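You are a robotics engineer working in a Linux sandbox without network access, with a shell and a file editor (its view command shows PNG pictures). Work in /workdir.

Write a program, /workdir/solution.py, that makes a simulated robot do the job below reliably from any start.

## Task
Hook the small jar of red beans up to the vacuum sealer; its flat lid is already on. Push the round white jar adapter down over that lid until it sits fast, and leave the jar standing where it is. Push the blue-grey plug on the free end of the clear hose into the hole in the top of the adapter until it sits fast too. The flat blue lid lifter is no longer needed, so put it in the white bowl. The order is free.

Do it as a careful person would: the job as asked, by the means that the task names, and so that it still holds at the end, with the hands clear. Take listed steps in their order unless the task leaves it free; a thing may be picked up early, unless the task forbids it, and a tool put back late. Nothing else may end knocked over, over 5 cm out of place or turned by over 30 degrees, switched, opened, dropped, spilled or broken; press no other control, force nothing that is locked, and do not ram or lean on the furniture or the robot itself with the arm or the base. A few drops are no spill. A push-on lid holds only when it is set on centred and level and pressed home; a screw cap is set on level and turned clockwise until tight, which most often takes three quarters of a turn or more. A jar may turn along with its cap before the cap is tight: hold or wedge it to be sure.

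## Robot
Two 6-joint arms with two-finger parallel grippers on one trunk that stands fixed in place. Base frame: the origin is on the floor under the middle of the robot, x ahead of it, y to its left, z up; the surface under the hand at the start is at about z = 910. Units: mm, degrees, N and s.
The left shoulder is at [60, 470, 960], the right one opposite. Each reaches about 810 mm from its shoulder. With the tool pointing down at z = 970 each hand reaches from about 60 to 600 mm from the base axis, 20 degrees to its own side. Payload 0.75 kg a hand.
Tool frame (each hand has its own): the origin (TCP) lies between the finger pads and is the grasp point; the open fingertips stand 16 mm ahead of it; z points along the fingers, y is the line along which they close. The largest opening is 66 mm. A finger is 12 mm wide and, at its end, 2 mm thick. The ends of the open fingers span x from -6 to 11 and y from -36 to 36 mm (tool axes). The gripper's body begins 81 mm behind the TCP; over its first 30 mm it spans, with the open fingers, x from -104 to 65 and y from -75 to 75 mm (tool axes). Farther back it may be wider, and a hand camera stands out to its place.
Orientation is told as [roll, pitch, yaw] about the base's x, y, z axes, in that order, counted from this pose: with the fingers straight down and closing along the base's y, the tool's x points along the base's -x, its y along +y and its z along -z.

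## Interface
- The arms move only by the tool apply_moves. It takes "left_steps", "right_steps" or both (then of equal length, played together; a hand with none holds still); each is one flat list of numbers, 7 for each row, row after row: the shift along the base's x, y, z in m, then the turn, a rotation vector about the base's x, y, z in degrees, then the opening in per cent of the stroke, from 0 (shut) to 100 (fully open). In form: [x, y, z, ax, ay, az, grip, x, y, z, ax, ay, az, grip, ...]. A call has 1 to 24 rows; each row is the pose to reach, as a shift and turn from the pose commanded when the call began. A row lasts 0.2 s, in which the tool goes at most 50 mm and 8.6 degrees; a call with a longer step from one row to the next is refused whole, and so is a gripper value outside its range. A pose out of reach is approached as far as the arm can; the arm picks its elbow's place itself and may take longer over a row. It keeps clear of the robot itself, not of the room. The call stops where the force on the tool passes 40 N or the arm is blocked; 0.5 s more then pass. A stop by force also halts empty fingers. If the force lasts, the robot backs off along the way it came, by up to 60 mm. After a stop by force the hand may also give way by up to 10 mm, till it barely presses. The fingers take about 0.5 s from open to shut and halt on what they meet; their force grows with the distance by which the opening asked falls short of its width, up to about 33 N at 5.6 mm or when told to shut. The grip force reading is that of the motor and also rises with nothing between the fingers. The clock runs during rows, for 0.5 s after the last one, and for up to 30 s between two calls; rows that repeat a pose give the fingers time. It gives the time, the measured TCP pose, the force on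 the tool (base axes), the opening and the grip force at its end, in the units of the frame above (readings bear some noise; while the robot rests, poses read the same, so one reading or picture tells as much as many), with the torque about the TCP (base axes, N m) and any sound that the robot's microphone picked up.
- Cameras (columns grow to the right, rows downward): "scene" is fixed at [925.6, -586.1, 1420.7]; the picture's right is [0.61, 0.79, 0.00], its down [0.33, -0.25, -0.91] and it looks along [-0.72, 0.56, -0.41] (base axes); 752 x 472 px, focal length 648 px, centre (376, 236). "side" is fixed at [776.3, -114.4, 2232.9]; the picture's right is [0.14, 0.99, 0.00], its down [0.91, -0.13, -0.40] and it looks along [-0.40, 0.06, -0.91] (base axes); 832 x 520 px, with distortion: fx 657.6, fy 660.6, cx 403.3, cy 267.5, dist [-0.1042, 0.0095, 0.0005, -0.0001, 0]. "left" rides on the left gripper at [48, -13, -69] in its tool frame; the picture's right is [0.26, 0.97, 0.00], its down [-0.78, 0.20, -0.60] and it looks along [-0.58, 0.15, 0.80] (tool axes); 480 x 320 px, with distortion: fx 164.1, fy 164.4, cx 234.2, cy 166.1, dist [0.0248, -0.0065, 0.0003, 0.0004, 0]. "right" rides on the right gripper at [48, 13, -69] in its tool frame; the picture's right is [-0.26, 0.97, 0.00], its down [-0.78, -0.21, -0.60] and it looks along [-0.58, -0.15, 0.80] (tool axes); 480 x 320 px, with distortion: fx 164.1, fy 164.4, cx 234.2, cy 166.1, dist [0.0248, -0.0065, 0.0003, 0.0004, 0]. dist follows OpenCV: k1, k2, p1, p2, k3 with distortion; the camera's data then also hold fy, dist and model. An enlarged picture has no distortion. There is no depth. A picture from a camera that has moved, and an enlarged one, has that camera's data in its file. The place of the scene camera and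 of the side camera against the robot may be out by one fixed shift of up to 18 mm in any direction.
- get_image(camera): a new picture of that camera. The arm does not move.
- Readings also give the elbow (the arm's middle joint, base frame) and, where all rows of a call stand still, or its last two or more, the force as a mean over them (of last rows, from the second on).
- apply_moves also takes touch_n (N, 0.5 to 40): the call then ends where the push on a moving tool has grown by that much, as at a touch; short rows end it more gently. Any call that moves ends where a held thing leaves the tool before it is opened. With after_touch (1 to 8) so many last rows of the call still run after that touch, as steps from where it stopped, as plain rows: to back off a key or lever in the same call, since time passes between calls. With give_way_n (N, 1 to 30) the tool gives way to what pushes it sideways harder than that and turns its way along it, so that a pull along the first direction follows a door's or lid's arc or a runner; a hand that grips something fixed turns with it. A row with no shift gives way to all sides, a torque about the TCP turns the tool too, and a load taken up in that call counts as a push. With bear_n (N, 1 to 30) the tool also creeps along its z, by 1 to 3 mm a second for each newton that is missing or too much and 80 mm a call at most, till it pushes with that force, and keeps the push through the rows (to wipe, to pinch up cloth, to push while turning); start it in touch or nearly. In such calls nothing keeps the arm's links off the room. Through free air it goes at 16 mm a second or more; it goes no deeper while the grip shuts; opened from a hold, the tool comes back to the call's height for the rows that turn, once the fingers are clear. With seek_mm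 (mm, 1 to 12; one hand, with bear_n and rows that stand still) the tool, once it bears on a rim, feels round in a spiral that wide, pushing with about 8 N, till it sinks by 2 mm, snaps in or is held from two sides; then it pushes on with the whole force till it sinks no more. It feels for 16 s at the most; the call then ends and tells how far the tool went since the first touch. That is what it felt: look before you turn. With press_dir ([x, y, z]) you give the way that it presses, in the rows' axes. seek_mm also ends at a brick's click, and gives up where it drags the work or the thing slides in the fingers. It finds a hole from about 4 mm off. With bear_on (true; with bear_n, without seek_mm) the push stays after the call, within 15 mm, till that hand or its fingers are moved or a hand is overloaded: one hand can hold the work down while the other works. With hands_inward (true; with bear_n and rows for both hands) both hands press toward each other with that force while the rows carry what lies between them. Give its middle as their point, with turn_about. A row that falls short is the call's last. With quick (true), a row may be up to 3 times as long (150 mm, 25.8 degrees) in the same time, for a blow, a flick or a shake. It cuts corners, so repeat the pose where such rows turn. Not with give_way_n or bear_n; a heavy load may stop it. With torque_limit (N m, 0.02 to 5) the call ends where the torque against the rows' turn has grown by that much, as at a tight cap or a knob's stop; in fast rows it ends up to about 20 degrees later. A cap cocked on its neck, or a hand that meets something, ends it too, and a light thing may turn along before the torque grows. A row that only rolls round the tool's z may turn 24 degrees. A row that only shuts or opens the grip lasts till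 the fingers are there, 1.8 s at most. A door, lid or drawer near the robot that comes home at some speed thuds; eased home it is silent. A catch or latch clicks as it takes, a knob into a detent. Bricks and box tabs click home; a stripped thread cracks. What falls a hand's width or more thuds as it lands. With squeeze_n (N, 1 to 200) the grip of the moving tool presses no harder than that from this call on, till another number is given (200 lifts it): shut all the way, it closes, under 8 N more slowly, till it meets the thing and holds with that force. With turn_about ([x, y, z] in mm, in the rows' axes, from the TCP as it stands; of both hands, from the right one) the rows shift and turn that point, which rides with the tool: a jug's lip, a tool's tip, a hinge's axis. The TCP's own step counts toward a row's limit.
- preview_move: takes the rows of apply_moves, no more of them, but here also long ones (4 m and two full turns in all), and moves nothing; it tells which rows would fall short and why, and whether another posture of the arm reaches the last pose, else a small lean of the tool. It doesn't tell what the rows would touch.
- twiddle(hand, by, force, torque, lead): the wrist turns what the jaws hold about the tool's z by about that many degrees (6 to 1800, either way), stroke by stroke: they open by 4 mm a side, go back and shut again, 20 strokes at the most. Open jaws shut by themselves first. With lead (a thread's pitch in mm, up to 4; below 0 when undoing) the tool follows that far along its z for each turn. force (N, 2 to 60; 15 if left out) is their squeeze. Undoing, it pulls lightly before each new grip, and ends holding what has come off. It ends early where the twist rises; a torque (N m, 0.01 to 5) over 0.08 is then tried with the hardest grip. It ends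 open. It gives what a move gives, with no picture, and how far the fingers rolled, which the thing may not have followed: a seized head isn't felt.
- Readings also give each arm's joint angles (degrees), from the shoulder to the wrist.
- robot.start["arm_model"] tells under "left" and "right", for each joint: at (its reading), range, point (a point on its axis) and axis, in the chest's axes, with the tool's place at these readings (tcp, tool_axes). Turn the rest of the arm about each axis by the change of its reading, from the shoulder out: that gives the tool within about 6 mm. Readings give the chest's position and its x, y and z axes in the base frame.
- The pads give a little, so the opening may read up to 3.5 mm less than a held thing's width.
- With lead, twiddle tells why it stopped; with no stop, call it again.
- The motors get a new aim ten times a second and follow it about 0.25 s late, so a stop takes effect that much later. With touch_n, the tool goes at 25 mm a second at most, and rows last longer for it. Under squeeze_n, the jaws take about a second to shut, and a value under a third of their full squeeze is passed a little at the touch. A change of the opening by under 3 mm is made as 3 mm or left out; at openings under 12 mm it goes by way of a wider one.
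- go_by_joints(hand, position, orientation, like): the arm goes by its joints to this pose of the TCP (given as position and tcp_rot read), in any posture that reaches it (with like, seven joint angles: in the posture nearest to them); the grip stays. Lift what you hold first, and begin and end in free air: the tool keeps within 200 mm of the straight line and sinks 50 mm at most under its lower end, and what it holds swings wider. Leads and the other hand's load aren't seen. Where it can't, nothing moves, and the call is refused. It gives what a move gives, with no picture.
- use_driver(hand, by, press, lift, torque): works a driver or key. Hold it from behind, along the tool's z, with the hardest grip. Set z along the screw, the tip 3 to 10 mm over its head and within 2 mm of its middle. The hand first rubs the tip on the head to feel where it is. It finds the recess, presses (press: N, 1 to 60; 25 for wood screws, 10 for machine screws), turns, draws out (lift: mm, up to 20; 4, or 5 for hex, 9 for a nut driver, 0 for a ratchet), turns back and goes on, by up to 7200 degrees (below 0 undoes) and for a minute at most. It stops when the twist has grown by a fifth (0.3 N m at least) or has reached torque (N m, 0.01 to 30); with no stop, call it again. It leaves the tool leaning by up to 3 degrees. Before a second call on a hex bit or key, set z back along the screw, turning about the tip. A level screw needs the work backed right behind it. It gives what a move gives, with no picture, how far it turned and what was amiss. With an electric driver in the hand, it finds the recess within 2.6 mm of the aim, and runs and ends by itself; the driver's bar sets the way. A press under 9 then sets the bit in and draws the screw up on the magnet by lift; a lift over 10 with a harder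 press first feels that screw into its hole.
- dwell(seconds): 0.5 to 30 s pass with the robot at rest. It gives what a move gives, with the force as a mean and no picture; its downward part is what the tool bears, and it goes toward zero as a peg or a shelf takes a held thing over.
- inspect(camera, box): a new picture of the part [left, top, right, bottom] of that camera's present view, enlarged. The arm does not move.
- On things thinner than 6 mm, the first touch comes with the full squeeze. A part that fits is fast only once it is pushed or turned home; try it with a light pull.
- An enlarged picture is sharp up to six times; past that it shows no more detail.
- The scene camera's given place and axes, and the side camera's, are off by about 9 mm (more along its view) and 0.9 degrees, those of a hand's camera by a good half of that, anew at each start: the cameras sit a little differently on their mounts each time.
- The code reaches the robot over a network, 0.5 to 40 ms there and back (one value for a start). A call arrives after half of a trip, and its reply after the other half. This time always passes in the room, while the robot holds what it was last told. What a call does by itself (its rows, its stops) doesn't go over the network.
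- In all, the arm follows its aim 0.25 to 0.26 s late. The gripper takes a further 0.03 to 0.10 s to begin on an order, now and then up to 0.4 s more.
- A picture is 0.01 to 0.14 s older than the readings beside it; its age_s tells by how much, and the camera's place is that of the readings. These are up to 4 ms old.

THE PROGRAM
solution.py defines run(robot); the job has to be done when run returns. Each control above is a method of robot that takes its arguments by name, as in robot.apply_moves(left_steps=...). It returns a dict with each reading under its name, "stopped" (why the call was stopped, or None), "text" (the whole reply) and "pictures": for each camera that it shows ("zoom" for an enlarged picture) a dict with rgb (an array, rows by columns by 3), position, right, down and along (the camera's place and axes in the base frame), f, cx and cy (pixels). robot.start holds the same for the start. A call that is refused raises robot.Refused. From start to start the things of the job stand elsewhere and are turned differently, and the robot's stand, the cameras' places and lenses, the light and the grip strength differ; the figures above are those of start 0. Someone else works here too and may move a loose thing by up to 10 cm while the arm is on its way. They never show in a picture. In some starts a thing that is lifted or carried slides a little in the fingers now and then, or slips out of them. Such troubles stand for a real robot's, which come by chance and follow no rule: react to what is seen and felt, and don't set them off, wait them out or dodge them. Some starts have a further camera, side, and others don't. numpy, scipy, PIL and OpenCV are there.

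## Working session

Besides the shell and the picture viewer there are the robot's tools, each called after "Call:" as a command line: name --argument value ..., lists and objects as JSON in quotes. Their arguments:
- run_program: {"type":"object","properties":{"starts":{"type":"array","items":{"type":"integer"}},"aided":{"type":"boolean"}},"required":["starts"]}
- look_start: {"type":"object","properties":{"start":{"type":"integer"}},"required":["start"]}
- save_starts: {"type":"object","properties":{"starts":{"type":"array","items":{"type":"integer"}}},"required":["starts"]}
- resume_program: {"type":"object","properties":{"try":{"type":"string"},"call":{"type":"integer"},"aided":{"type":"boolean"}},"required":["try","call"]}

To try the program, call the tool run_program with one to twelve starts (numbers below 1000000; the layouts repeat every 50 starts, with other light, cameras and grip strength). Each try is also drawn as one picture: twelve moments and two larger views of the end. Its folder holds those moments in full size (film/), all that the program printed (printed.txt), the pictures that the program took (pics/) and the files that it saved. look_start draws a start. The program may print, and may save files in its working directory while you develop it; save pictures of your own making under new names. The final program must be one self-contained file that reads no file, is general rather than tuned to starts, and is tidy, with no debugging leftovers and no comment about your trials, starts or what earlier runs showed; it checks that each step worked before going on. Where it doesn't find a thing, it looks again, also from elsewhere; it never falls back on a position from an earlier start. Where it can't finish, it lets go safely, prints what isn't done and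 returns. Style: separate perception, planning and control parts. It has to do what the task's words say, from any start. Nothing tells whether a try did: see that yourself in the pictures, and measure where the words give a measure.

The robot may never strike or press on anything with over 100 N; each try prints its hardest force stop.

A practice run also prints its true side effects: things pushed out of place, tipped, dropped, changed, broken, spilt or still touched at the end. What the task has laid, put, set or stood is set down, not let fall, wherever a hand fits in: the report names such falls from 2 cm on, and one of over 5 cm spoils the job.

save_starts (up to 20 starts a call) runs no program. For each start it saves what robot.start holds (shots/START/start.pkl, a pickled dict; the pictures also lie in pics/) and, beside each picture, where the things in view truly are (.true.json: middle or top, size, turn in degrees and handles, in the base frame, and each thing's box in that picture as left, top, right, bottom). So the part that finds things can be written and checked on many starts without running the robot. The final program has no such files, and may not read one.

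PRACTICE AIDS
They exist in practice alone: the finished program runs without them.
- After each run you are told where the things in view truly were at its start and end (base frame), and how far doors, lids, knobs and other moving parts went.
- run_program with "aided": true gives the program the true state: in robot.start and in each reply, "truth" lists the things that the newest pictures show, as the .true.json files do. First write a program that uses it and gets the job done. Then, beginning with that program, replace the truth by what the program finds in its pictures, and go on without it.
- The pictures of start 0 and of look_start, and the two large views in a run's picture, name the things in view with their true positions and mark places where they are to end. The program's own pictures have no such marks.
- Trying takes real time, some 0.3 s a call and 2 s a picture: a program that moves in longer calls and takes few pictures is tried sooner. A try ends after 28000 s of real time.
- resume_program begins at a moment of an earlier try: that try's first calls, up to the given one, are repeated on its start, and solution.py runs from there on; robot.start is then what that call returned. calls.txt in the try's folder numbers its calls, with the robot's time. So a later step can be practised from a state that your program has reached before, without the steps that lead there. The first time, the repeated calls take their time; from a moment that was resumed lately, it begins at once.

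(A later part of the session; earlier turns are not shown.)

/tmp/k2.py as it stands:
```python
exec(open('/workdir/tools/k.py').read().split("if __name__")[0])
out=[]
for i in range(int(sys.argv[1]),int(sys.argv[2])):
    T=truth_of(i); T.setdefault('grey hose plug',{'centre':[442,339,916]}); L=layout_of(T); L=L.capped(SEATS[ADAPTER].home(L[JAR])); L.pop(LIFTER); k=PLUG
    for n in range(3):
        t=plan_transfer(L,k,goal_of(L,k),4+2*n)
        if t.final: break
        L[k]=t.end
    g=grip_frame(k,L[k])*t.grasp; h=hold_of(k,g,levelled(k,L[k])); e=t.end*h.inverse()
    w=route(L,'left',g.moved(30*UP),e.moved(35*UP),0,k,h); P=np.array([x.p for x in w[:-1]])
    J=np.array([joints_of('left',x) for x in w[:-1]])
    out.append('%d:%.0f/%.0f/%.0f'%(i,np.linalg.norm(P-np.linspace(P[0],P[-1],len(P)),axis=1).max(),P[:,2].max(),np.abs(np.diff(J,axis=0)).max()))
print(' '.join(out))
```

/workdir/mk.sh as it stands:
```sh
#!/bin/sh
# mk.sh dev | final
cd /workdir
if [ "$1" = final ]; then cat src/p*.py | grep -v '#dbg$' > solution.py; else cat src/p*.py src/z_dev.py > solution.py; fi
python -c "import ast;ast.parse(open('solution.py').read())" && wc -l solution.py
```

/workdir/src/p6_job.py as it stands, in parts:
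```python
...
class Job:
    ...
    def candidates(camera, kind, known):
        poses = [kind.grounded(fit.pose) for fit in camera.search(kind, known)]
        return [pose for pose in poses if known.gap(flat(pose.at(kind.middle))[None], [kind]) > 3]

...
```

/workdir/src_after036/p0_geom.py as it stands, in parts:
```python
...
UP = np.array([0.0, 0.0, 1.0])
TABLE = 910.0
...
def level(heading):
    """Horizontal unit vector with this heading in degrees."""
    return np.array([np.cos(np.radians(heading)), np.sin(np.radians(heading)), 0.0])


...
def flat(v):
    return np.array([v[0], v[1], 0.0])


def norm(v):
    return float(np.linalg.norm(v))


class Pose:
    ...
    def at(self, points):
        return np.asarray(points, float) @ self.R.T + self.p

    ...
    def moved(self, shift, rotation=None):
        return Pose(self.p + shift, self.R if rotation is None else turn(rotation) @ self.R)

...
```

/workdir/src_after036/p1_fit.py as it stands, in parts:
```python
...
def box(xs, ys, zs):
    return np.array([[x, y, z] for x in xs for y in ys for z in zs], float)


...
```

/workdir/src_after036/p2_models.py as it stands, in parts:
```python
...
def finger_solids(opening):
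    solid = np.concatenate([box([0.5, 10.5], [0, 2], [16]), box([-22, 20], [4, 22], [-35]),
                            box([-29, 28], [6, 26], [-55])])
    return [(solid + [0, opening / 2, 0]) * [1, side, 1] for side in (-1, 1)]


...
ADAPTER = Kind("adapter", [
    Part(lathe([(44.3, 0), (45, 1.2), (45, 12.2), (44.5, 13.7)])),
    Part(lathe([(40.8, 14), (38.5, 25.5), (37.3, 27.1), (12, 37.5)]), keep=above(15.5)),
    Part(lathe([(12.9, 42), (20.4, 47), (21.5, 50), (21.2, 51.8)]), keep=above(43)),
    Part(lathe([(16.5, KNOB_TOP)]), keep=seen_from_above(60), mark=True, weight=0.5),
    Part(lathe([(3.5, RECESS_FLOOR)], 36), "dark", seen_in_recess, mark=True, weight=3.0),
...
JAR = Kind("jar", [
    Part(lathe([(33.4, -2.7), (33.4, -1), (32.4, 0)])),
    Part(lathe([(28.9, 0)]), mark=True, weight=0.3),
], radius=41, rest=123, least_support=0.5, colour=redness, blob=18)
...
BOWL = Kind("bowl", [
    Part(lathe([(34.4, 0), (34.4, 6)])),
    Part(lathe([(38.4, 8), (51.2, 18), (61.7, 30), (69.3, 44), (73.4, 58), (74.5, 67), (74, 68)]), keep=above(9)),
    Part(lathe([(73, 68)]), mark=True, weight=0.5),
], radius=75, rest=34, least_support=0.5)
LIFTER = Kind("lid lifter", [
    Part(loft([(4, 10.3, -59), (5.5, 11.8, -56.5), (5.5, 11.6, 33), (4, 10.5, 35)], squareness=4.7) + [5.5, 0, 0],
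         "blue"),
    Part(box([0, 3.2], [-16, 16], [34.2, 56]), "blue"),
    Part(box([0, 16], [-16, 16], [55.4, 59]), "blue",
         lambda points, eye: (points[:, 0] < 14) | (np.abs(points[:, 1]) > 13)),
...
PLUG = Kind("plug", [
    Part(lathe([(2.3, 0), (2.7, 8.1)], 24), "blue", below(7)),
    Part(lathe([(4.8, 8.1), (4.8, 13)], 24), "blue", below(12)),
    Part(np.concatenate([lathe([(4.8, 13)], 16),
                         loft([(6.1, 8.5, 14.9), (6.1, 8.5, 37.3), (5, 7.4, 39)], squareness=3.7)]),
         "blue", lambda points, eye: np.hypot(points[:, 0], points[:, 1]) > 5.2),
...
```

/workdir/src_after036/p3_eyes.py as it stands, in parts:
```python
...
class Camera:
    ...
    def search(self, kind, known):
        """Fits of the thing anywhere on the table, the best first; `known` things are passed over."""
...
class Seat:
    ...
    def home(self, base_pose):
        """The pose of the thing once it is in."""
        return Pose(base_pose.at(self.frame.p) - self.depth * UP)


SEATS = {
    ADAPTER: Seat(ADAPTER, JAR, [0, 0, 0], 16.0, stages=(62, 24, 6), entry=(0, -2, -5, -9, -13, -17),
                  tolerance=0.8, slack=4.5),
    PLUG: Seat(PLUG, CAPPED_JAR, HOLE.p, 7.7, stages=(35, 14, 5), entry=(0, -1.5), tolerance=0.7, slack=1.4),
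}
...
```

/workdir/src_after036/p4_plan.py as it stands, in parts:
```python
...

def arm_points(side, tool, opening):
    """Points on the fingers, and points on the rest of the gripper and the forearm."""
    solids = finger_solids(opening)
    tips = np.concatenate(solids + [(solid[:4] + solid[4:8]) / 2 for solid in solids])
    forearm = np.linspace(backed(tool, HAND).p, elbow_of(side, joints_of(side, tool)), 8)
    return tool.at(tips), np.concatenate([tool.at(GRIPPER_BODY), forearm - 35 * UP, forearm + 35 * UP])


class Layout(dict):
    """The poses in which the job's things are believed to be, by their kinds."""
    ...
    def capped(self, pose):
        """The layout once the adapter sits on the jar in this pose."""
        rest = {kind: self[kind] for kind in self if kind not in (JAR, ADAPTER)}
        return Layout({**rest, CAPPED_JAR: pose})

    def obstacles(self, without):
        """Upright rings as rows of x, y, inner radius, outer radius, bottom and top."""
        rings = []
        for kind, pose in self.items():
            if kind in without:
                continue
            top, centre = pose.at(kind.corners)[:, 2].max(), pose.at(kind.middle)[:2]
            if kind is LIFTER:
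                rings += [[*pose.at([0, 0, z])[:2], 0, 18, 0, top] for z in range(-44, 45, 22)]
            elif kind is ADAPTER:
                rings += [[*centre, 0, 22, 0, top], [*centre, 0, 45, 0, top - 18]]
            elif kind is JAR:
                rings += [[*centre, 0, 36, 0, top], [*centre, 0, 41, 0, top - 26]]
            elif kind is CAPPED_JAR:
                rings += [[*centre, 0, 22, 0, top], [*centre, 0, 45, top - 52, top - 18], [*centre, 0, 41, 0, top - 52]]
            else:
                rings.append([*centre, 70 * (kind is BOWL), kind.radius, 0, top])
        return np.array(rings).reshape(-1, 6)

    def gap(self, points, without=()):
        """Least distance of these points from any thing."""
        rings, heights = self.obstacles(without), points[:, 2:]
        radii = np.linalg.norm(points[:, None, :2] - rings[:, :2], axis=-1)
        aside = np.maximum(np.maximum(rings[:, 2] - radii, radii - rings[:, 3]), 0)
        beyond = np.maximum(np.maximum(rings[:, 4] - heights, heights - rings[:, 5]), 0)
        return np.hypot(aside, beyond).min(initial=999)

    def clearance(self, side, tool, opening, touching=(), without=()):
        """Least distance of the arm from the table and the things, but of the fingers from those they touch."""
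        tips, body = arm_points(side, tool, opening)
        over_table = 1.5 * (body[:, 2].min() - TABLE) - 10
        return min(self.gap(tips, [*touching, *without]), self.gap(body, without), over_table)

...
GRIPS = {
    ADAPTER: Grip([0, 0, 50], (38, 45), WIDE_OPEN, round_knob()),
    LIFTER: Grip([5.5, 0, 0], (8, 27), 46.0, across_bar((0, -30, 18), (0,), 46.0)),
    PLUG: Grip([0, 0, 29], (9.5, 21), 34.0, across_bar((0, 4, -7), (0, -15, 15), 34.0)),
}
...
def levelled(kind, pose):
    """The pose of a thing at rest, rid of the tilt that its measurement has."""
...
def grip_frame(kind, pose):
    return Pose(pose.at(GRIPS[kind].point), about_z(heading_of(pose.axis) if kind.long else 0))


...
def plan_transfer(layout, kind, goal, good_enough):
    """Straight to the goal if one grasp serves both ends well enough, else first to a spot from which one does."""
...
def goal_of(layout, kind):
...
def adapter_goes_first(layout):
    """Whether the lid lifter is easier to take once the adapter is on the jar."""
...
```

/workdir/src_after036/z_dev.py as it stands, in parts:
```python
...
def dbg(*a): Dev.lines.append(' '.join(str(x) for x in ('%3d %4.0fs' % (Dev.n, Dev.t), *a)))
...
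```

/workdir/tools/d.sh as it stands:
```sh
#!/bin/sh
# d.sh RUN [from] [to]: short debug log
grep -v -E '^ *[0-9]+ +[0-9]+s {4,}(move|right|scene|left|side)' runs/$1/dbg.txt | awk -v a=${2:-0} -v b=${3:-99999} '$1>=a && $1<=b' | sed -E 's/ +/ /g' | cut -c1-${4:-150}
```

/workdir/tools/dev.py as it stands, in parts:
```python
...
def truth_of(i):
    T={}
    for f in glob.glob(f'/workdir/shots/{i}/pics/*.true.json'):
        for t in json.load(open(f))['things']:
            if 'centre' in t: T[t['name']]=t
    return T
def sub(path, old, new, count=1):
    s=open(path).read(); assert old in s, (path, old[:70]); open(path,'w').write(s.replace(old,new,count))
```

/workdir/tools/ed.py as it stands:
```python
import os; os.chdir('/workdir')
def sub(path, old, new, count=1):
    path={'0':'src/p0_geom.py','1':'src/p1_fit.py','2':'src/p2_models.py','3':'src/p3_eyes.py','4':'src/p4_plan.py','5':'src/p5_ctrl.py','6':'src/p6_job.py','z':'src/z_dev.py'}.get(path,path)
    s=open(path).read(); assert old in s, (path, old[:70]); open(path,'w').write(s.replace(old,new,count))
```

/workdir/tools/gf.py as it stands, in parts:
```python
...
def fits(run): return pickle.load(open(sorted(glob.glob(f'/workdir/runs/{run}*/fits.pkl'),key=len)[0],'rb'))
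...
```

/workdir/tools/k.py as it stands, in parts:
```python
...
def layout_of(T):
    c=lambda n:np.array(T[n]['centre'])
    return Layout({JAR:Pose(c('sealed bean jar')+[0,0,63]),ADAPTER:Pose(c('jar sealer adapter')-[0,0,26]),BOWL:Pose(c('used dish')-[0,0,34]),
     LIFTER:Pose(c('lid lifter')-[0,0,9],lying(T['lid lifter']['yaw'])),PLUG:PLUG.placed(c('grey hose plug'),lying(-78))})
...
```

View /workdir/runs/040_start403/film.png

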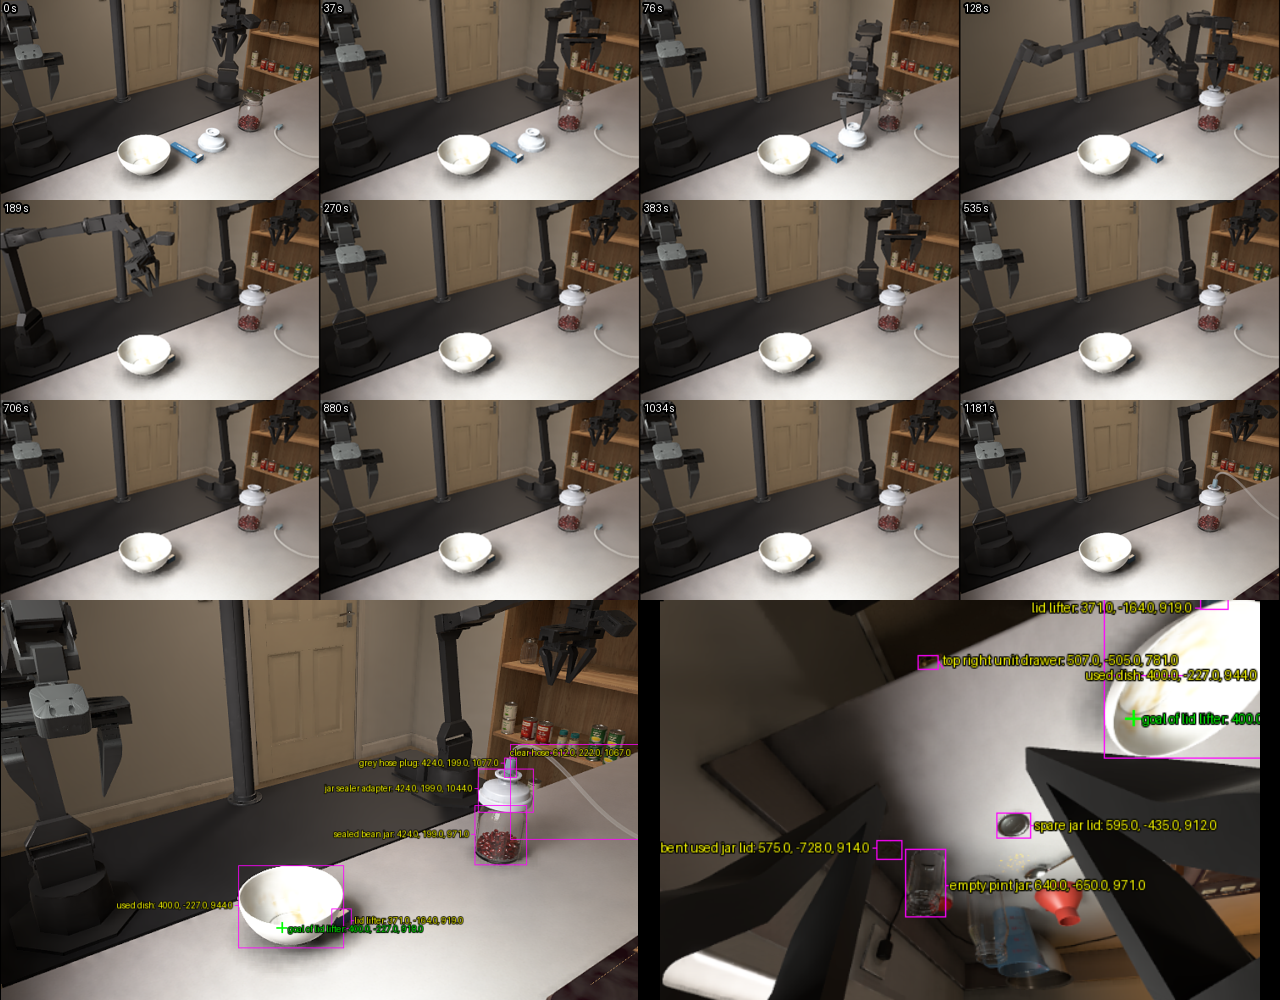

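View /workdir/runs/040_start419/film.png

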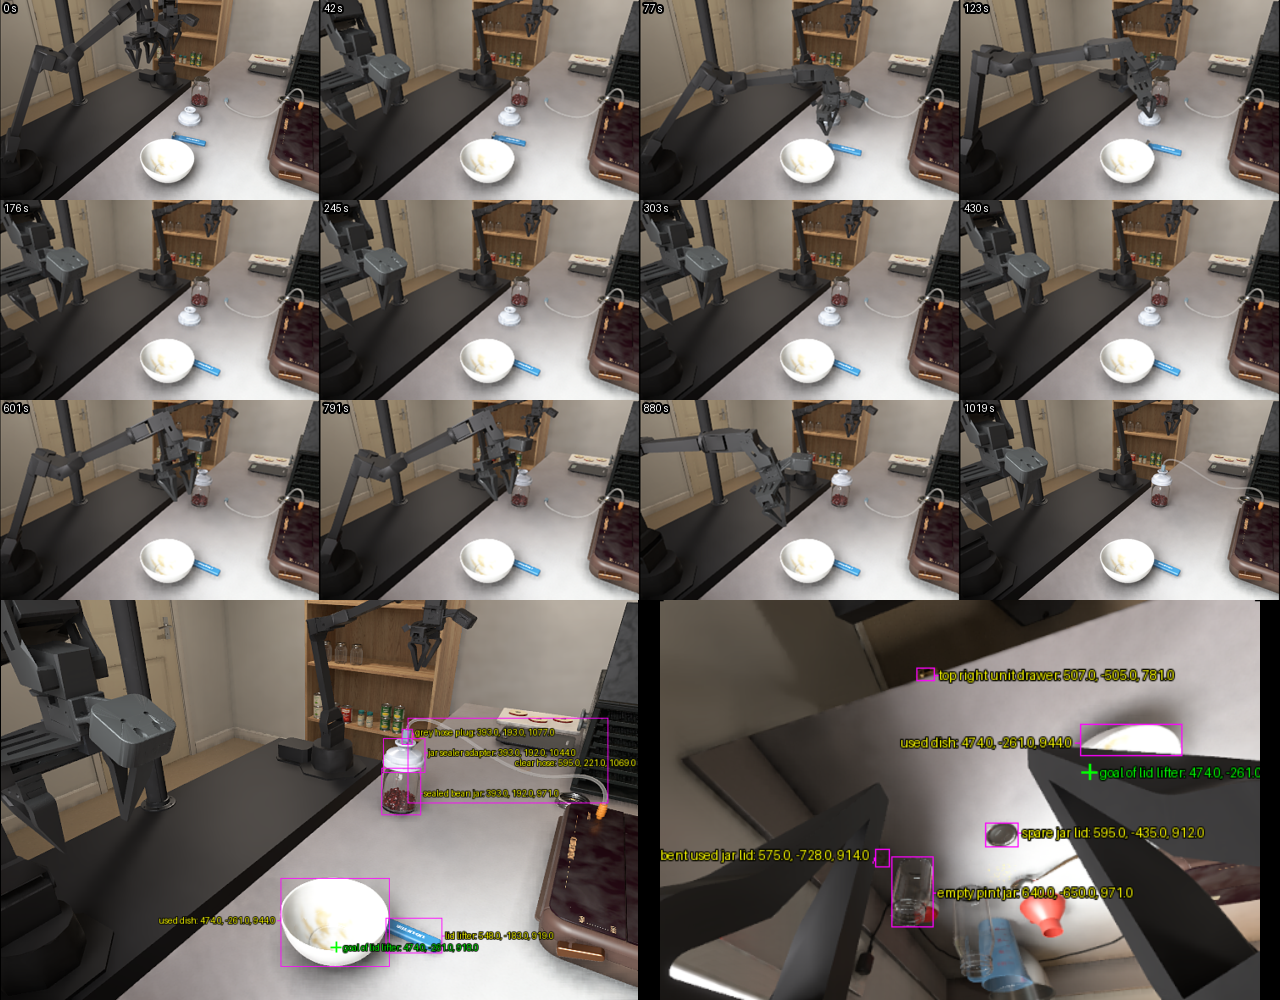

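```bash
cd /workdir && tools/d.sh 040_start403 88 175 150 | grep -v "travel miss\|slant\|bear \|ease" | head -34; echo; tools/d.sh 040_start419 110 125 150 | grep -v "travel miss\|slant" | head; python - <<'EOF'
import pickle, numpy as np
for run in ('040_start403', '040_start419'):
    L = pickle.load(open(f'runs/{run}/log.pkl', 'rb')); last = None
    for e in L[:200]:
        t = e['truth'].get('lid lifter'); b = e['truth'].get('used dish')
        if t:
            k = (tuple(t['centre']), t.get('tilt'), tuple(b['centre']))
            if k != last: print(run, e['n'], e['name'], k, e['st']['right_position']); last = k
EOF
```

```text
 93 133s >> heard: snap
 96 136s adapter pressed ad[ 424 199 1044] t0
 97 141s take lid lifter right final True cost 2.9 [ 52. 46. 54. -16. 80. 41.]
100 147s standoff 110 lid lifter [ 417.7 -103.3 914.4] err [ 0.7 -12.3 -4.6] head 13 pitch 1 roll 4 sup 0.89 seen 1.00
104 152s NOT WHERE PLANNED
107 157s glimpse bowl [ 416.1 -223.2 944. ] err [ 9.1 12.8 0. ] tilt 0.7 
109 157s glimpse jar with the adapter [ 441.7 207.2 1044. ] err [17.7 8.2 0. ] tilt 0.4 
113 157s glimpse plug [511.7 293.8 916.2] err [19.7 4.8 0.2] head -82 pitch -0 roll 1 
117 169s WIDE bowl 0.6530787289573285
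118 169s check right bowl [ 409.2 -242. 937.9] err [ 2.2 -6. -6.1] tilt 1.3 sup 0.61 seen 0.94
122 180s check left jar with the adapter [ 423.6 201.2 1043.3] err [-0.4 2.2 -0.7] tilt 0.1 sup 0.73 seen 0.94
127 194s FIND lid lifter
137 220s check right lid lifter [ 372.7 -171.6 906.5] err [ 1.7 -7.6 -12.5] head 16 pitch -7 roll -176 sup 0.78 seen 1.00
141 230s check left plug [491.7 291.2 914.1] err [-0.3 2.2 -1.9] head -79 pitch -2 roll 2 sup 0.94 seen 1.00
142 240s take lid lifter right final True cost 5.7 [41. 37. 70. 4. 82. 25.]
146 246s standoff 110 lid lifter [ 371.4 -171.7 920.9] err [ 0.4 -7.7 1.9] head 15 pitch -1 roll 0 sup 0.80 seen 1.00
149 250s standoff 45 lid lifter [ 371. -172.5 921.5] err [ 0. -8.5 2.5] head 15 pitch 1 roll 1 sup 0.91 seen 1.00
153 253s standoff 16 lid lifter [ 371. -172.9 921.5] err [-0. -8.9 2.5] head 15 pitch 1 roll 2 sup 0.68 seen 1.00
158 258s NOT WHERE PLANNED
161 262s glimpse bowl [ 409. -214.3 944. ] err [ 9. 12.7 0. ] tilt 0.7 
163 262s glimpse jar with the adapter [ 441.6 207.3 1044. ] err [17.6 8.3 0. ] tilt 0.4 
168 262s glimpse plug [512. 293.2 916.2] err [20. 4.2 0.2] head -82 pitch -0 roll 1 
172 278s WIDE bowl 0.6367266653349323
172 278s check right bowl [ 401.7 -233.3 936.4] err [ 1.7 -6.3 -7.6] tilt 0.2 sup 0.64 seen 0.87
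175 286s check left jar with the adapter [ 423.9 201.1 1043.1] err [-0.1 2.1 -0.9] tilt 0.1 sup 0.72 seen 0.93

110 217s check right bowl [ 479. -264.9 944.6] err [ 5. -3.9 0.6] tilt 0.3 sup 0.73 seen 1.00
111 217s blue share [-0.14, -0.07, -0.02, -0.01, -0.01]
119 238s FIND lid lifter
040_start403 1 inspect ((417.0, -91.0, 919.0), 0, (407.0, -236.0, 944.0)) [300.3, -469.8, 1158.3]
040_start403 101 apply_moves ((371.0, -164.0, 919.0), 0, (407.0, -236.0, 944.0)) [408.5, -93.5, 963.7]
040_start403 150 apply_moves ((371.0, -164.0, 919.0), 0, (403.0, -230.0, 944.0)) [382.5, -172.4, 950.2]
040_start403 151 apply_moves ((371.0, -164.0, 919.0), 0, (402.0, -229.0, 944.0)) [381.9, -171.4, 950.8]
040_start403 152 apply_moves ((371.0, -164.0, 919.0), 0, (400.0, -225.0, 948.0)) [380.7, -168.8, 948.8]
040_start403 154 apply_moves ((371.0, -164.0, 919.0), 0, (396.0, -217.0, 953.0)) [380.0, -168.0, 944.0]
040_start403 155 apply_moves ((371.0, -164.0, 919.0), 0, (396.0, -217.0, 954.0)) [380.5, -169.3, 942.6]
040_start403 156 apply_moves ((371.0, -164.0, 919.0), 0, (398.0, -221.0, 951.0)) [381.6, -170.6, 944.1]
040_start403 158 apply_moves ((371.0, -164.0, 919.0), 0, (400.0, -227.0, 944.0)) [399.8, -163.5, 1032.6]
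040_start419 1 inspect ((467.0, -90.0, 919.0), 0, (474.0, -261.0, 944.0)) [276.9, -87.1, 1163.8]
040_start419 34 apply_moves ((528.0, -108.0, 919.0), 0, (474.0, -261.0, 944.0)) [464.8, -95.7, 957.6]
040_start419 80 apply_moves ((528.0, -109.0, 920.0), 2, (474.0, -261.0, 944.0)) [561.3, -105.2, 929.6]
040_start419 81 apply_moves ((527.0, -109.0, 944.0), 2, (474.0, -261.0, 944.0)) [560.4, -104.5, 953.4]
040_start419 82 apply_moves ((548.0, -183.0, 919.0), 0, (474.0, -261.0, 944.0)) [534.5, -164.1, 1039.0]
```

```bash
cd /workdir
tools/d.sh 040_start427 0 999 150 | grep -E "lifter|bowl|lowered|released|bear 2|width|NOT" | grep -v glimpse | head -24; for s in 417 429 318; do echo $s entries $(grep -c "move -2 " runs/040_start$s/dbg.txt)/$(grep -c "move -1.5 " runs/040_start$s/dbg.txt) $(grep -E "take|WIDE|FIND|NOT WH" runs/040_start$s/dbg.txt | awk '{print $1,$3,$4,$5,$6,$7";"}'); done; cat tools/k2.py
```

```text
 16 25s check right bowl [ 463.9 -112.6 950. ] err [-4.1 6.4 6. ] tilt 0.0 sup 0.86 seen 0.97
 21 38s FIND lid lifter
 30 59s check left lid lifter [281.7 -99.8 914.1] err [-1.3 4.2 -4.9] head 84 pitch 0 roll 0 sup 0.87 seen 1.00
 39 88s take lid lifter right final True cost 1.6 [ 57. 25. 89. 5. 58. -30.]
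 44 96s standoff 110 lid lifter [278.6 -95.3 912.1] err [-4.4 8.7 -6.9] head 85 pitch -4 roll 179 sup 0.96 seen 1.00
 49 102s NOT WHERE PLANNED
 67 130s check right bowl [ 463.8 -112.7 950.4] err [-4.2 6.3 6.4] tilt 0.0 sup 0.85 seen 1.00
 75 147s check left lid lifter [278.2 -36.9 914.8] err [-0.8 4.1 -4.2] head 84 pitch 0 roll 1 sup 0.91 seen 0.79
 78 162s take lid lifter right final True cost 1.3 [ 61. 31. 80. 10. 51. -28.]
 81 168s standoff 110 lid lifter [275.8 -32.2 922.8] err [-3.2 8.8 3.8] head 84 pitch 1 roll -0 sup 0.94 seen 0.92
 85 173s standoff 45 lid lifter [275.5 -32.6 922.4] err [-3.5 8.4 3.4] head 84 pitch 1 roll 0 sup 0.93 seen 0.67
 89 176s standoff 16 lid lifter [275.4 -32.3 922.2] err [-3.6 8.7 3.2] head 84 pitch 1 roll 1 sup 0.91 seen 0.56
 93 182s bear 2 [279.1 -11.3 936.9] [4.1, 6.3, 5.1] snaps 0 None ja[338 191 971] t0 ad[443 61 936] t0 pl[442 389 916] t90 li[279 -41 919] t0 bo[ 468 -
 94 183s width 22.9
 96 189s carried lid lifter [ 41. 40. 42. 4. 77. -14.]
100 191s bowl bowl [ 464.7 -113.1 949. ] err [-3.3 5.9 5. ] tilt 1.2 sup 0.96 seen 0.27
102 194s bowl bowl [ 464.8 -113.2 948.5] err [-3.2 5.8 4.5] tilt 0.6 sup 0.98 seen 0.16
103 194s hold lid lifter [25.4 0. 8.2] moved [-22.9 1. -0.1] turned [ -6.8 -10.6 2.2] sup 0.64 seen 0.60
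107 198s lowered li[ 456 -135 959] t24 bo[ 463 -125 944] t0
110 201s released li[ 456 -134 959] t24
113 206s check right bowl [ 458.9 -118.6 950.6] err [-4.1 6.4 6.6] tilt 0.1 sup 0.81 seen 0.77
128 227s width 39.6
183 285s adapter released ja[338 190 971] t0 ad[ 338 190 1042] t0
212 333s bear 2 [441.8 381.4 926.8] [4.9, -2.3, 11.2] snaps 1 None 
417 entries 1/2 26 take lid lifter right final; 34 NOT WHERE PLANNED ; 60 take lid lifter right final; 95 take adapter left final True; 167 take plug left final False; 196 take plug left final True;
429 entries 1/3 29 FIND lid lifter ; 41 FIND plug ; 56 take lid lifter right final; 88 take adapter left final True; 167 take plug left final False; 198 take plug left final True;
318 entries 1/1 28 WIDE jar 0.9314371633337366 ; 29 FIND jar ; 37 WIDE jar 0.9257012800143283 ; 52 take lid lifter right final; 60 NOT WHERE PLANNED ; 87 WIDE jar 0.9404674695226011 ; 97 take lid lifter right final; 131 take adapter left final True; 198 take plug left final True;
__n=__name__; __name__='x'
exec(open('/workdir/tools/k.py').read())
def room(L,side,tool,op,load,hold,touch=()):
    r=L.clearance(side,tool,op,touching=touch,without=[load])
    return r if load is None else min(r,L.gap((tool*hold).at(load.corners[::5]),[load]))
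def legs(L,side,sl,a,b,op,load=None,hold=None,touch=()):
    w=route(L,side,sl,a,b,op,load,hold)
    if w is None: return 'NOROUTE'
    up=min(room(L,side,t,op,load,hold,touch) for t in steps_between(a,w[0],12,4)); dn=min(room(L,side,t,op,load,hold,touch) for t in steps_between(w[-2],b,12,4))
    ra,rb=room(L,side,a,op,load,hold,touch),room(L,side,b,op,load,hold,touch)
    J=np.array([joints_of(side,slanted(side,t,-sl)) for t in way_through([a,*w],20,5)])
    out=''
    if up<min(14,ra-3): out+=' UP %.0f(%.0f) in %.0f'%(up,ra,norm(flat(w[0].p-a.p)))
    if dn<min(14,rb-3): out+=' DOWN %.0f(%.0f) in %.0f'%(dn,rb,norm(flat(w[-2].p-b.p)))
    if J[:,2].min()<22: out+=' bend %.0f (ends %.0f %.0f)'%(J[:,2].min(),J[0,2],J[-1,2])
    if J[:,4].max()>123: out+=' pitch %.0f (ends %.0f %.0f)'%(J[:,4].max(),J[0,4],J[-1,4])
    if J[:,4].min()<12: out+=' singular %.0f'%J[:,4].min()
    return out
seed0=int(sys.argv[1]); n=0
for seed in range(seed0,int(sys.argv[2])):
    rng=np.random.default_rng(seed); i=seed%50
    T=truth_of(i); T.setdefault('grey hose plug',{'centre':[442,339,916]}); L=layout_of(T)
    for k in L: L[k]=L[k].moved(rng.normal(0,[7,7,5]))
    sl={s:np.array([rng.normal(0,1.5),rng.normal(-2,3),0]) for s in SHOULDERS}
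    for k in (*((ADAPTER,LIFTER) if adapter_goes_first(L) else (LIFTER,ADAPTER)),PLUG):
        for m in range(3):
            t=plan_transfer(L,k,goal_of(L,k),4+1.5*m)
            if t is None: print(seed,k.name,'NONE'); break
            s=t.side; g=grip_frame(k,L[k])*t.grasp; h=hold_of(k,g,levelled(k,L[k])); e=t.end*h.inverse(); op=GRIPS[k].opening
            res=[legs(L,s,sl[s],home(s),backed(g,110),op),
                 legs(L,s,sl[s],g.moved(30*UP),e.moved((35 if not t.final else 51 if k is PLUG else 75)*UP),0,k,h)]
            J=[joints_of(s,slanted(s,x,-sl[s])) for x in (g,e)]
            L[k]=t.end
            away=flat(-e.axis)+max(-e.axis[2],.4)*UP
            res.append(legs(L,s,sl[s],e.moved(60*away+20*UP),home(s),op,touch=[k])); n+=3
            if min(j[2] for j in J)<22: res.append('END bend %.0f %.0f'%(J[0][2],J[1][2]))
            if any(res): print(seed,k.name,s,'final' if t.final else 'relay','c%.1f'%t.cost,res,flush=True)
            if t.final: break
        if k is ADAPTER: L=L.capped(L[k])
        if k is LIFTER: L.pop(k)
print(n,'routes')
```

```bash
cd /workdir && python - <<'EOF'
import pickle, numpy as np
F = pickle.load(open('runs/040_start318/fits.pkl','rb'))
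for f in F:
    if f['kind']=='jar' and 20<f['n']<42: print(f['n'], f['cam'], f['pose'][0].round(), 'sup %.2f seen %.2f'%(f['support'], f['seen']), f['view'][0].round())
import glob, re
rows=[]
for p in sorted(glob.glob('runs/0[2-9]*/dbg.txt')):
    for l in open(p):
        m=re.search(r'hold ([a-z ]+) \[.*?\] moved \[(.*?)\] turned \[(.*?)\] sup ([\d.]+) seen ([\d.]+)', l)
        if m: rows.append((m[1], np.linalg.norm(np.array(m[2].split(),float)), np.linalg.norm(np.array(m[3].split(),float)), float(m[4]), float(m[5]), p.split('/')[1]))
for k in ('lid lifter','adapter','plug'):
    r=[x for x in rows if x[0]==k]; print(k,len(r),'sup',np.percentile([x[3] for x in r],[0,5,20,50]).round(2), [(round(x[1]),round(x[2]),x[3],x[4],x[5][4:]) for x in r if x[1]>6 or x[2]>14])
EOF
cat tools/k.py | head -24
```

```text
25 left [ 399.   68. 1031.] sup 0.40 seen 1.00 [ 286.  163. 1193.]
27 left [ 401.   58. 1028.] sup 0.63 seen 1.00 [ 266.  187. 1249.]
28 left [ 311.  121. 1022.] sup 0.93 seen 0.60 [ 265.  187. 1249.]
29 left [ 307.  128. 1037.] sup 0.88 seen 0.57 [ 265.  187. 1249.]
32 scene [ 357.   87. 1030.] sup 0.79 seen 1.00 [ 712. -698. 1322.]
34 left [ 394.   72. 1037.] sup 0.41 seen 1.00 [ 285.  159. 1188.]
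36 left [ 401.   58. 1028.] sup 0.59 seen 1.00 [ 268.  184. 1242.]
37 left [ 310.  122. 1024.] sup 0.93 seen 0.57 [ 268.  184. 1243.]
38 left [ 309.  127. 1035.] sup 0.91 seen 0.55 [ 268.  184. 1243.]
41 side [ 315.  127. 1037.] sup 0.79 seen 1.00 [ 366. -282. 1874.]
lid lifter 65 sup [0.63 0.72 0.78 0.86] [(4, 17, 0.8, 0.79, 'start3'), (9, 2, 0.9, 0.6, 'start29'), (6, 1, 0.77, 0.86, 'start2'), (10, 2, 0.63, 0.79, 'start126'), (23, 13, 0.64, 0.6, 'start427')]
adapter 81 sup [0.51 0.63 0.74 0.81] [(9, 14, 0.84, 0.68, 'start16'), (8, 13, 0.71, 0.87, 'start2'), (13, 12, 0.51, 0.91, 'start54'), (12, 12, 0.84, 0.73, 'start54')]
plug 94 sup [0.49 0.63 0.78 0.84] [(6, 29, 0.61, 0.67, 'start24'), (13, 14, 0.49, 0.67, 'start24'), (6, 12, 0.58, 0.86, 'start24'), (6, 16, 0.82, 0.64, 'start145')]
exec(open('/workdir/tools/dev.py').read())
SL=np.array([1.5,-6.,0])
def layout_of(T):
    c=lambda n:np.array(T[n]['centre'])
    return Layout({JAR:Pose(c('sealed bean jar')+[0,0,63]),ADAPTER:Pose(c('jar sealer adapter')-[0,0,26]),BOWL:Pose(c('used dish')-[0,0,34]),
     LIFTER:Pose(c('lid lifter')-[0,0,9],lying(T['lid lifter']['yaw'])),PLUG:PLUG.placed(c('grey hose plug'),lying(-78))})
def desc(t): return '%4d/%3d'%(heading_of(t.R@[-1,0,0] if abs(t.axis[2])>.7 else t.axis),angle_between(t.axis,-UP))
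if __name__=='__main__':
  for i in range(int(sys.argv[1]),int(sys.argv[2])):
    T=truth_of(i); T.setdefault('grey hose plug',{'centre':[442,339,916]}); L=layout_of(T); out='%2d'%i; t0=time.time()
    def step(k):
        global out,L
        out+=' |'
        for n in range(3):
            t=plan_transfer(L,k,goal_of(L,k),4+2*n)
            if t is None: out+=' NONE'; break
            g=grip_frame(k,L[k])*t.grasp; h=hold_of(k,g,levelled(k,L[k])); e=t.end*h.inverse()
            out+=' %s%s>%s c%.1f g%.0f'%(t.side[0],desc(g),desc(e),t.cost,L.clearance(t.side,g,GRIPS[k].opening,[k]))
            if k.long: out+='' if abs(t.grasp.R[1,1])>.999 else '*'
            if route(L,t.side,SL,home(t.side),backed(g,110),GRIPS[k].opening) is None: out+=' NOROUTE1'
            if route(L,t.side,SL,g.moved(30*UP),e.moved((35 if not t.final or k is PLUG else 75)*UP),0,k,h) is None: out+=' NOROUTE2'
            if not t.final: out+=' RELAY%s'%(np.round(t.end.at(k.middle)-L[k].at(k.middle))[:2].astype(int))
            elif k in SEATS: out+=' w%d'%len(watch_posts(L,t.end.p+16*UP,np.array([900,-500,1400])))
            L[k]=t.end
```

```bash
cd /workdir && cat > tools/tm.py <<'EOF'
import glob, re, pickle, numpy as np, os
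for p in sorted(glob.glob('runs/0[2-9]*/dbg.txt')):
    txt = open(p).read(); m = re.search(r'^ *(\d+) +\d+s NOT WHERE', txt, re.M)
    lp = p.replace('dbg.txt', 'log.pkl')
    if not m or not os.path.exists(lp): continue
    L = pickle.load(open(lp, 'rb')); n = int(m[1]); out = ''
    for name in ('lid lifter', 'jar sealer adapter', 'grey hose plug', 'used dish', 'sealed bean jar'):
        a, b = (L[min(k, len(L) - 1)]['truth'].get(name) for k in (max(n - 9, 0), n + 8))
        if a and b and np.linalg.norm(np.subtract(a['centre'], b['centre'])) > 15:
            t = L[min(n + 8, len(L) - 1)]['truth']; c = np.array(b['centre'])
            out += ' %s %s d%.0f yaw%+.0f | ' % (name[:10], c[:2].astype(int), np.linalg.norm(c - a['centre']), b['yaw'] - a['yaw']) + ' '.join('%s %.0f' % (k[:6], np.hypot(*(c - t[k]['centre'])[:2])) for k in ('used dish', 'sealed bean jar', 'jar sealer adapter', 'lid lifter') if k != name and k in t)
    print(p.split('/')[1], out)
EOF
python tools/tm.py; du -sh runs; df -h /workdir | tail -1
```

```text
020_start16  lid lifter [290 -78] d73 yaw+0 | used d 205 sealed 174 jar se 149
020_start7  lid lifter [319 -23] d69 yaw+0 | used d 290 sealed 158 jar se 81
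021_start28  lid lifter [360 102] d82 yaw+1 | used d 341 sealed 145 jar se 146
021_start30 
021_start7  lid lifter [ 264 -123] d66 yaw+0 | used d 246 sealed 272 jar se 173
022_start22  lid lifter [ 416 -140] d72 yaw-3 | used d 167 sealed 192 jar se 202
022_start41  lid lifter [299 102] d52 yaw+0 | used d 283 sealed 235 jar se 190
023_start11  lid lifter [345 -52] d71 yaw+0 | used d 215 sealed 193 jar se 220
023_start16  lid lifter [ 261 -112] d100 yaw+0 | used d 178 sealed 218 jar se 186
023_start27  lid lifter [ 260 -185] d84 yaw+0 | used d 218 sealed 384 jar se 307
024_start49  lid lifter [342 -14] d62 yaw+4 | used d 283 sealed 146 jar se 164
026_start53  lid lifter [ 467 -121] d58 yaw+0 | used d 130 sealed 323 jar se 323
026_start59  lid lifter [ 274 -113] d54 yaw-5 | used d 277 sealed 281 jar se 238
026_start64  lid lifter [ 331 -258] d87 yaw+0 | used d 121 sealed 320 jar se 226
028_start126  lid lifter [271 -93] d96 yaw+0 | used d 265 sealed 161 jar se 217
036_start176  lid lifter [334  69] d77 yaw+1 | used d 426 sealed 93 jar se 252
040_start318  lid lifter [300 -84] d55 yaw-1 | used d 251 sealed 212 jar se 188
040_start403  lid lifter [ 371 -164] d86 yaw+2 | used d 80 sealed 367 jar se 367
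040_start417  lid lifter [445  12] d52 yaw+0 | used d 234 sealed 192 jar se 84
040_start419  lid lifter [ 528 -108] d64 yaw-1 | used d 162 sealed 330 jar se 186
040_start427  lid lifter [279 -41] d63 yaw+0 | used d 204 sealed 239 jar se 193
12G	runs
/dev/vda        252G   14G   69G  17% /
```

```bash
cd /workdir && python - <<'EOF'
exec(open('/workdir/tools/ed.py').read())
sub('4', """            else:
                rings.append([*centre, 70 * (kind is BOWL), kind.radius, 0, top])
""", """            elif kind is BOWL:
                rings += [[*centre, inner, outer, top - low, top - high] for inner, outer, low, high in BOWL_WALL]
            else:
                rings.append([*centre, 0, kind.radius, 0, top])
""")
sub('4', """

def arm_points(side, tool, opening):
    \"\"\"Points on the fingers, and points on the rest of the gripper and the forearm.\"\"\"
    solids = finger_solids(opening)
    tips = np.concatenate(solids + [(solid[:4] + solid[4:8]) / 2 for solid in solids])
""", """
# Inner and outer radius, and depth under the rim of bottom and top.
BOWL_WALL = ((0, 39, TABLE, 60), (34, 49, 60, 52), (44, 57, 52, 44), (52, 63, 44, 36), (58, 69, 36, 24), (65, 75, 24, 0))


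def arm_points(side, tool, opening):
    \"\"\"Points on the fingers, and points on the rest of the gripper and the forearm.\"\"\"
    tips = np.concatenate([edge for solid in finger_solids(opening)
                           for edge in (*np.linspace(solid[:4], solid[4:8], 6), solid[8:])])
""")
EOF
./mk.sh dev; cat tools/dev.py | head -20; cat > tools/k3.py <<'EOF'
__n=__name__; __name__='x'
exec(open('/workdir/tools/k.py').read())
BAR=box([0,11],[-12,0,12],np.linspace(-59,59,13))
res=collections.Counter()
for seed in range(int(sys.argv[1]),int(sys.argv[2])):
    rng=np.random.default_rng(seed); i=seed%50
    T=truth_of(i); T.setdefault('grey hose plug',{'centre':[442,339,916]}); L=layout_of(T)
    while True:
        p=L[LIFTER].moved(rng.uniform(50,100)*level(rng.uniform(0,360)))
        if p.p[0]>L[JAR].p[0]*0+T['grey hose plug']['centre'][0]-185 and L.gap(p.at(BAR),[LIFTER])>4: break
    L[LIFTER]=p
    for k in L: L[k]=L[k].moved(rng.normal(0,[3,3,2]))
    if adapter_goes_first(L): L=L.capped(SEATS[ADAPTER].home(L[JAR]))
    t0=time.time(); t=plan_transfer(L,LIFTER,goal_of(L,LIFTER),4)
    over=Layout({BOWL:L[BOWL]}).gap(p.at(BAR)+50*UP)
    if t is None and JAR in L:
        L=L.capped(SEATS[ADAPTER].home(L[JAR])); t=plan_transfer(L,LIFTER,goal_of(L,LIFTER),4)
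    g=t and L.clearance(t.side,grip_frame(LIFTER,levelled(LIFTER,L[LIFTER]))*t.grasp,GRIPS[LIFTER].opening,[LIFTER])
    tag='NONE' if t is None else 'tight' if g<10 else 'under' if over<4 else 'ok'
    res[tag]+=1
    if tag!='ok': print(seed,tag,p.p[:2].astype(int),'over %.0f'%over,t and 'g%.0f c%.1f %s'%(g,t.cost,'' if t.final else 'relay'),' '.join('%s %.0f'%(k.name[:4],norm(flat(L[k].p-p.p))) for k in L if k not in (LIFTER,PLUG) and norm(flat(L[k].p-p.p))<150),'%.0fs'%(time.time()-t0),flush=True)
print(dict(res))
EOF
(timeout 550 python tools/k3.py 0 150 > /tmp/a.txt 2>&1 & timeout 550 python tools/k3.py 150 300 > /tmp/b.txt 2>&1; wait); cat /tmp/a.txt /tmp/b.txt
```

```text
1989 solution.py
import glob,pickle,sys,os,json,time
for f in sorted(glob.glob('/workdir/src/p*.py')): exec(compile(open(f).read(),f,'exec'))
def dbg(*a): pass
keep_fit=dbg_pose=dbg_look=dbg
np.set_printoptions(precision=2,suppress=True,linewidth=200)
_L={}
def log(run):
    if run not in _L: _L[run]=pickle.load(open(sorted(glob.glob(f'/workdir/runs/{run}*/log.pkl'),key=len)[0],'rb'))
    return _L[run]
def entry(run,n): return [e for e in log(run) if e['n']==n][0]
def draw(view,items,sc=1.0,text='',crop=None,gain=1):
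    im=cv2.resize(view.rgb[...,::-1],None,fx=sc,fy=sc,interpolation=cv2.INTER_CUBIC if sc>=1 else cv2.INTER_AREA)
    if gain!=1: im=(255*(im/255.)**(1/gain)).astype('u1')
    for model,pose,*col in items:
        o=Outline(view,model,pose,spacing=6/sc)
        for p,s in zip(o.pixels,view.shows(o.pixels)):
            q=(p+.5)*sc-.5
            if abs(q).max()<5000: cv2.circle(im,(int(q[0]*16),int(q[1]*16)),12,(col[0] if col else (0,0,255)) if s else (0,200,0),-1,cv2.LINE_AA,4)
    if crop is not None: im=im[int(crop[1]*sc):int(crop[3]*sc),int(crop[0]*sc):int(crop[2]*sc)].copy()
    cv2.putText(im,text,(3,13),0,0.42,(0,0,0),3); cv2.putText(im,text,(3,13),0,0.42,(0,255,255),1)
14 under [ 326 -259] over 0 g30 c2.3  bowl 129 1s
22 NONE [484 -21] over 205 None jar  147 0s
23 under [ 267 -111] over 0 g36 c1.4 relay bowl 118 4s
24 tight [399 100] over 262 g8 c14.0 relay jar  93 9s
38 tight [365  79] over 224 g6 c17.3 relay jar 86 adap 149 2s
52 under [294 -40] over 0 g18 c3.3  bowl 126 1s
53 NONE [ 407 -140] over 7 None bowl 94 0s
102 under [317 -33] over 0 g16 c3.9  bowl 129 1s
104 under [ 319 -209] over 2 g27 c2.8  bowl 134 2s
119 NONE [ 456 -187] over 0 None bowl 81 0s
134 under [353 -57] over 3 g22 c3.4  adap 147 bowl 133 0s
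{'ok': 139, 'under': 6, 'NONE': 3, 'tight': 2}
169 NONE [ 472 -163] over 11 None bowl 100 0s
170 under [ 361 -344] over 1 g33 c1.8  bowl 136 0s
195 NONE [333  38] over 92 None jar  69 1s
197 under [343 -47] over 2 g20 c3.5  bowl 134 1s
203 tight [ 459 -141] over 0 g7 c13.2  bowl 110 0s
204 under [ 381 -195] over 0 g26 c2.5  bowl 121 1s
206 under [ 334 -158] over 1 g24 c3.6  bowl 127 1s
217 under [ 397 -119] over 0 g19 c9.6  bowl 105 0s
224 tight [381 103] over 267 g7 c15.0 relay jar 72 2s
245 NONE [331  48] over 107 None jar  56 1s
253 tight [ 375 -138] over 10 g9 c10.4 relay bowl 98 3s
273 NONE [ 343 -101] over 0 None bowl 85 1s
295 NONE [341  34] over 84 None jar  78 1s
{'ok': 137, 'NONE': 5, 'under': 5, 'tight': 3}
```

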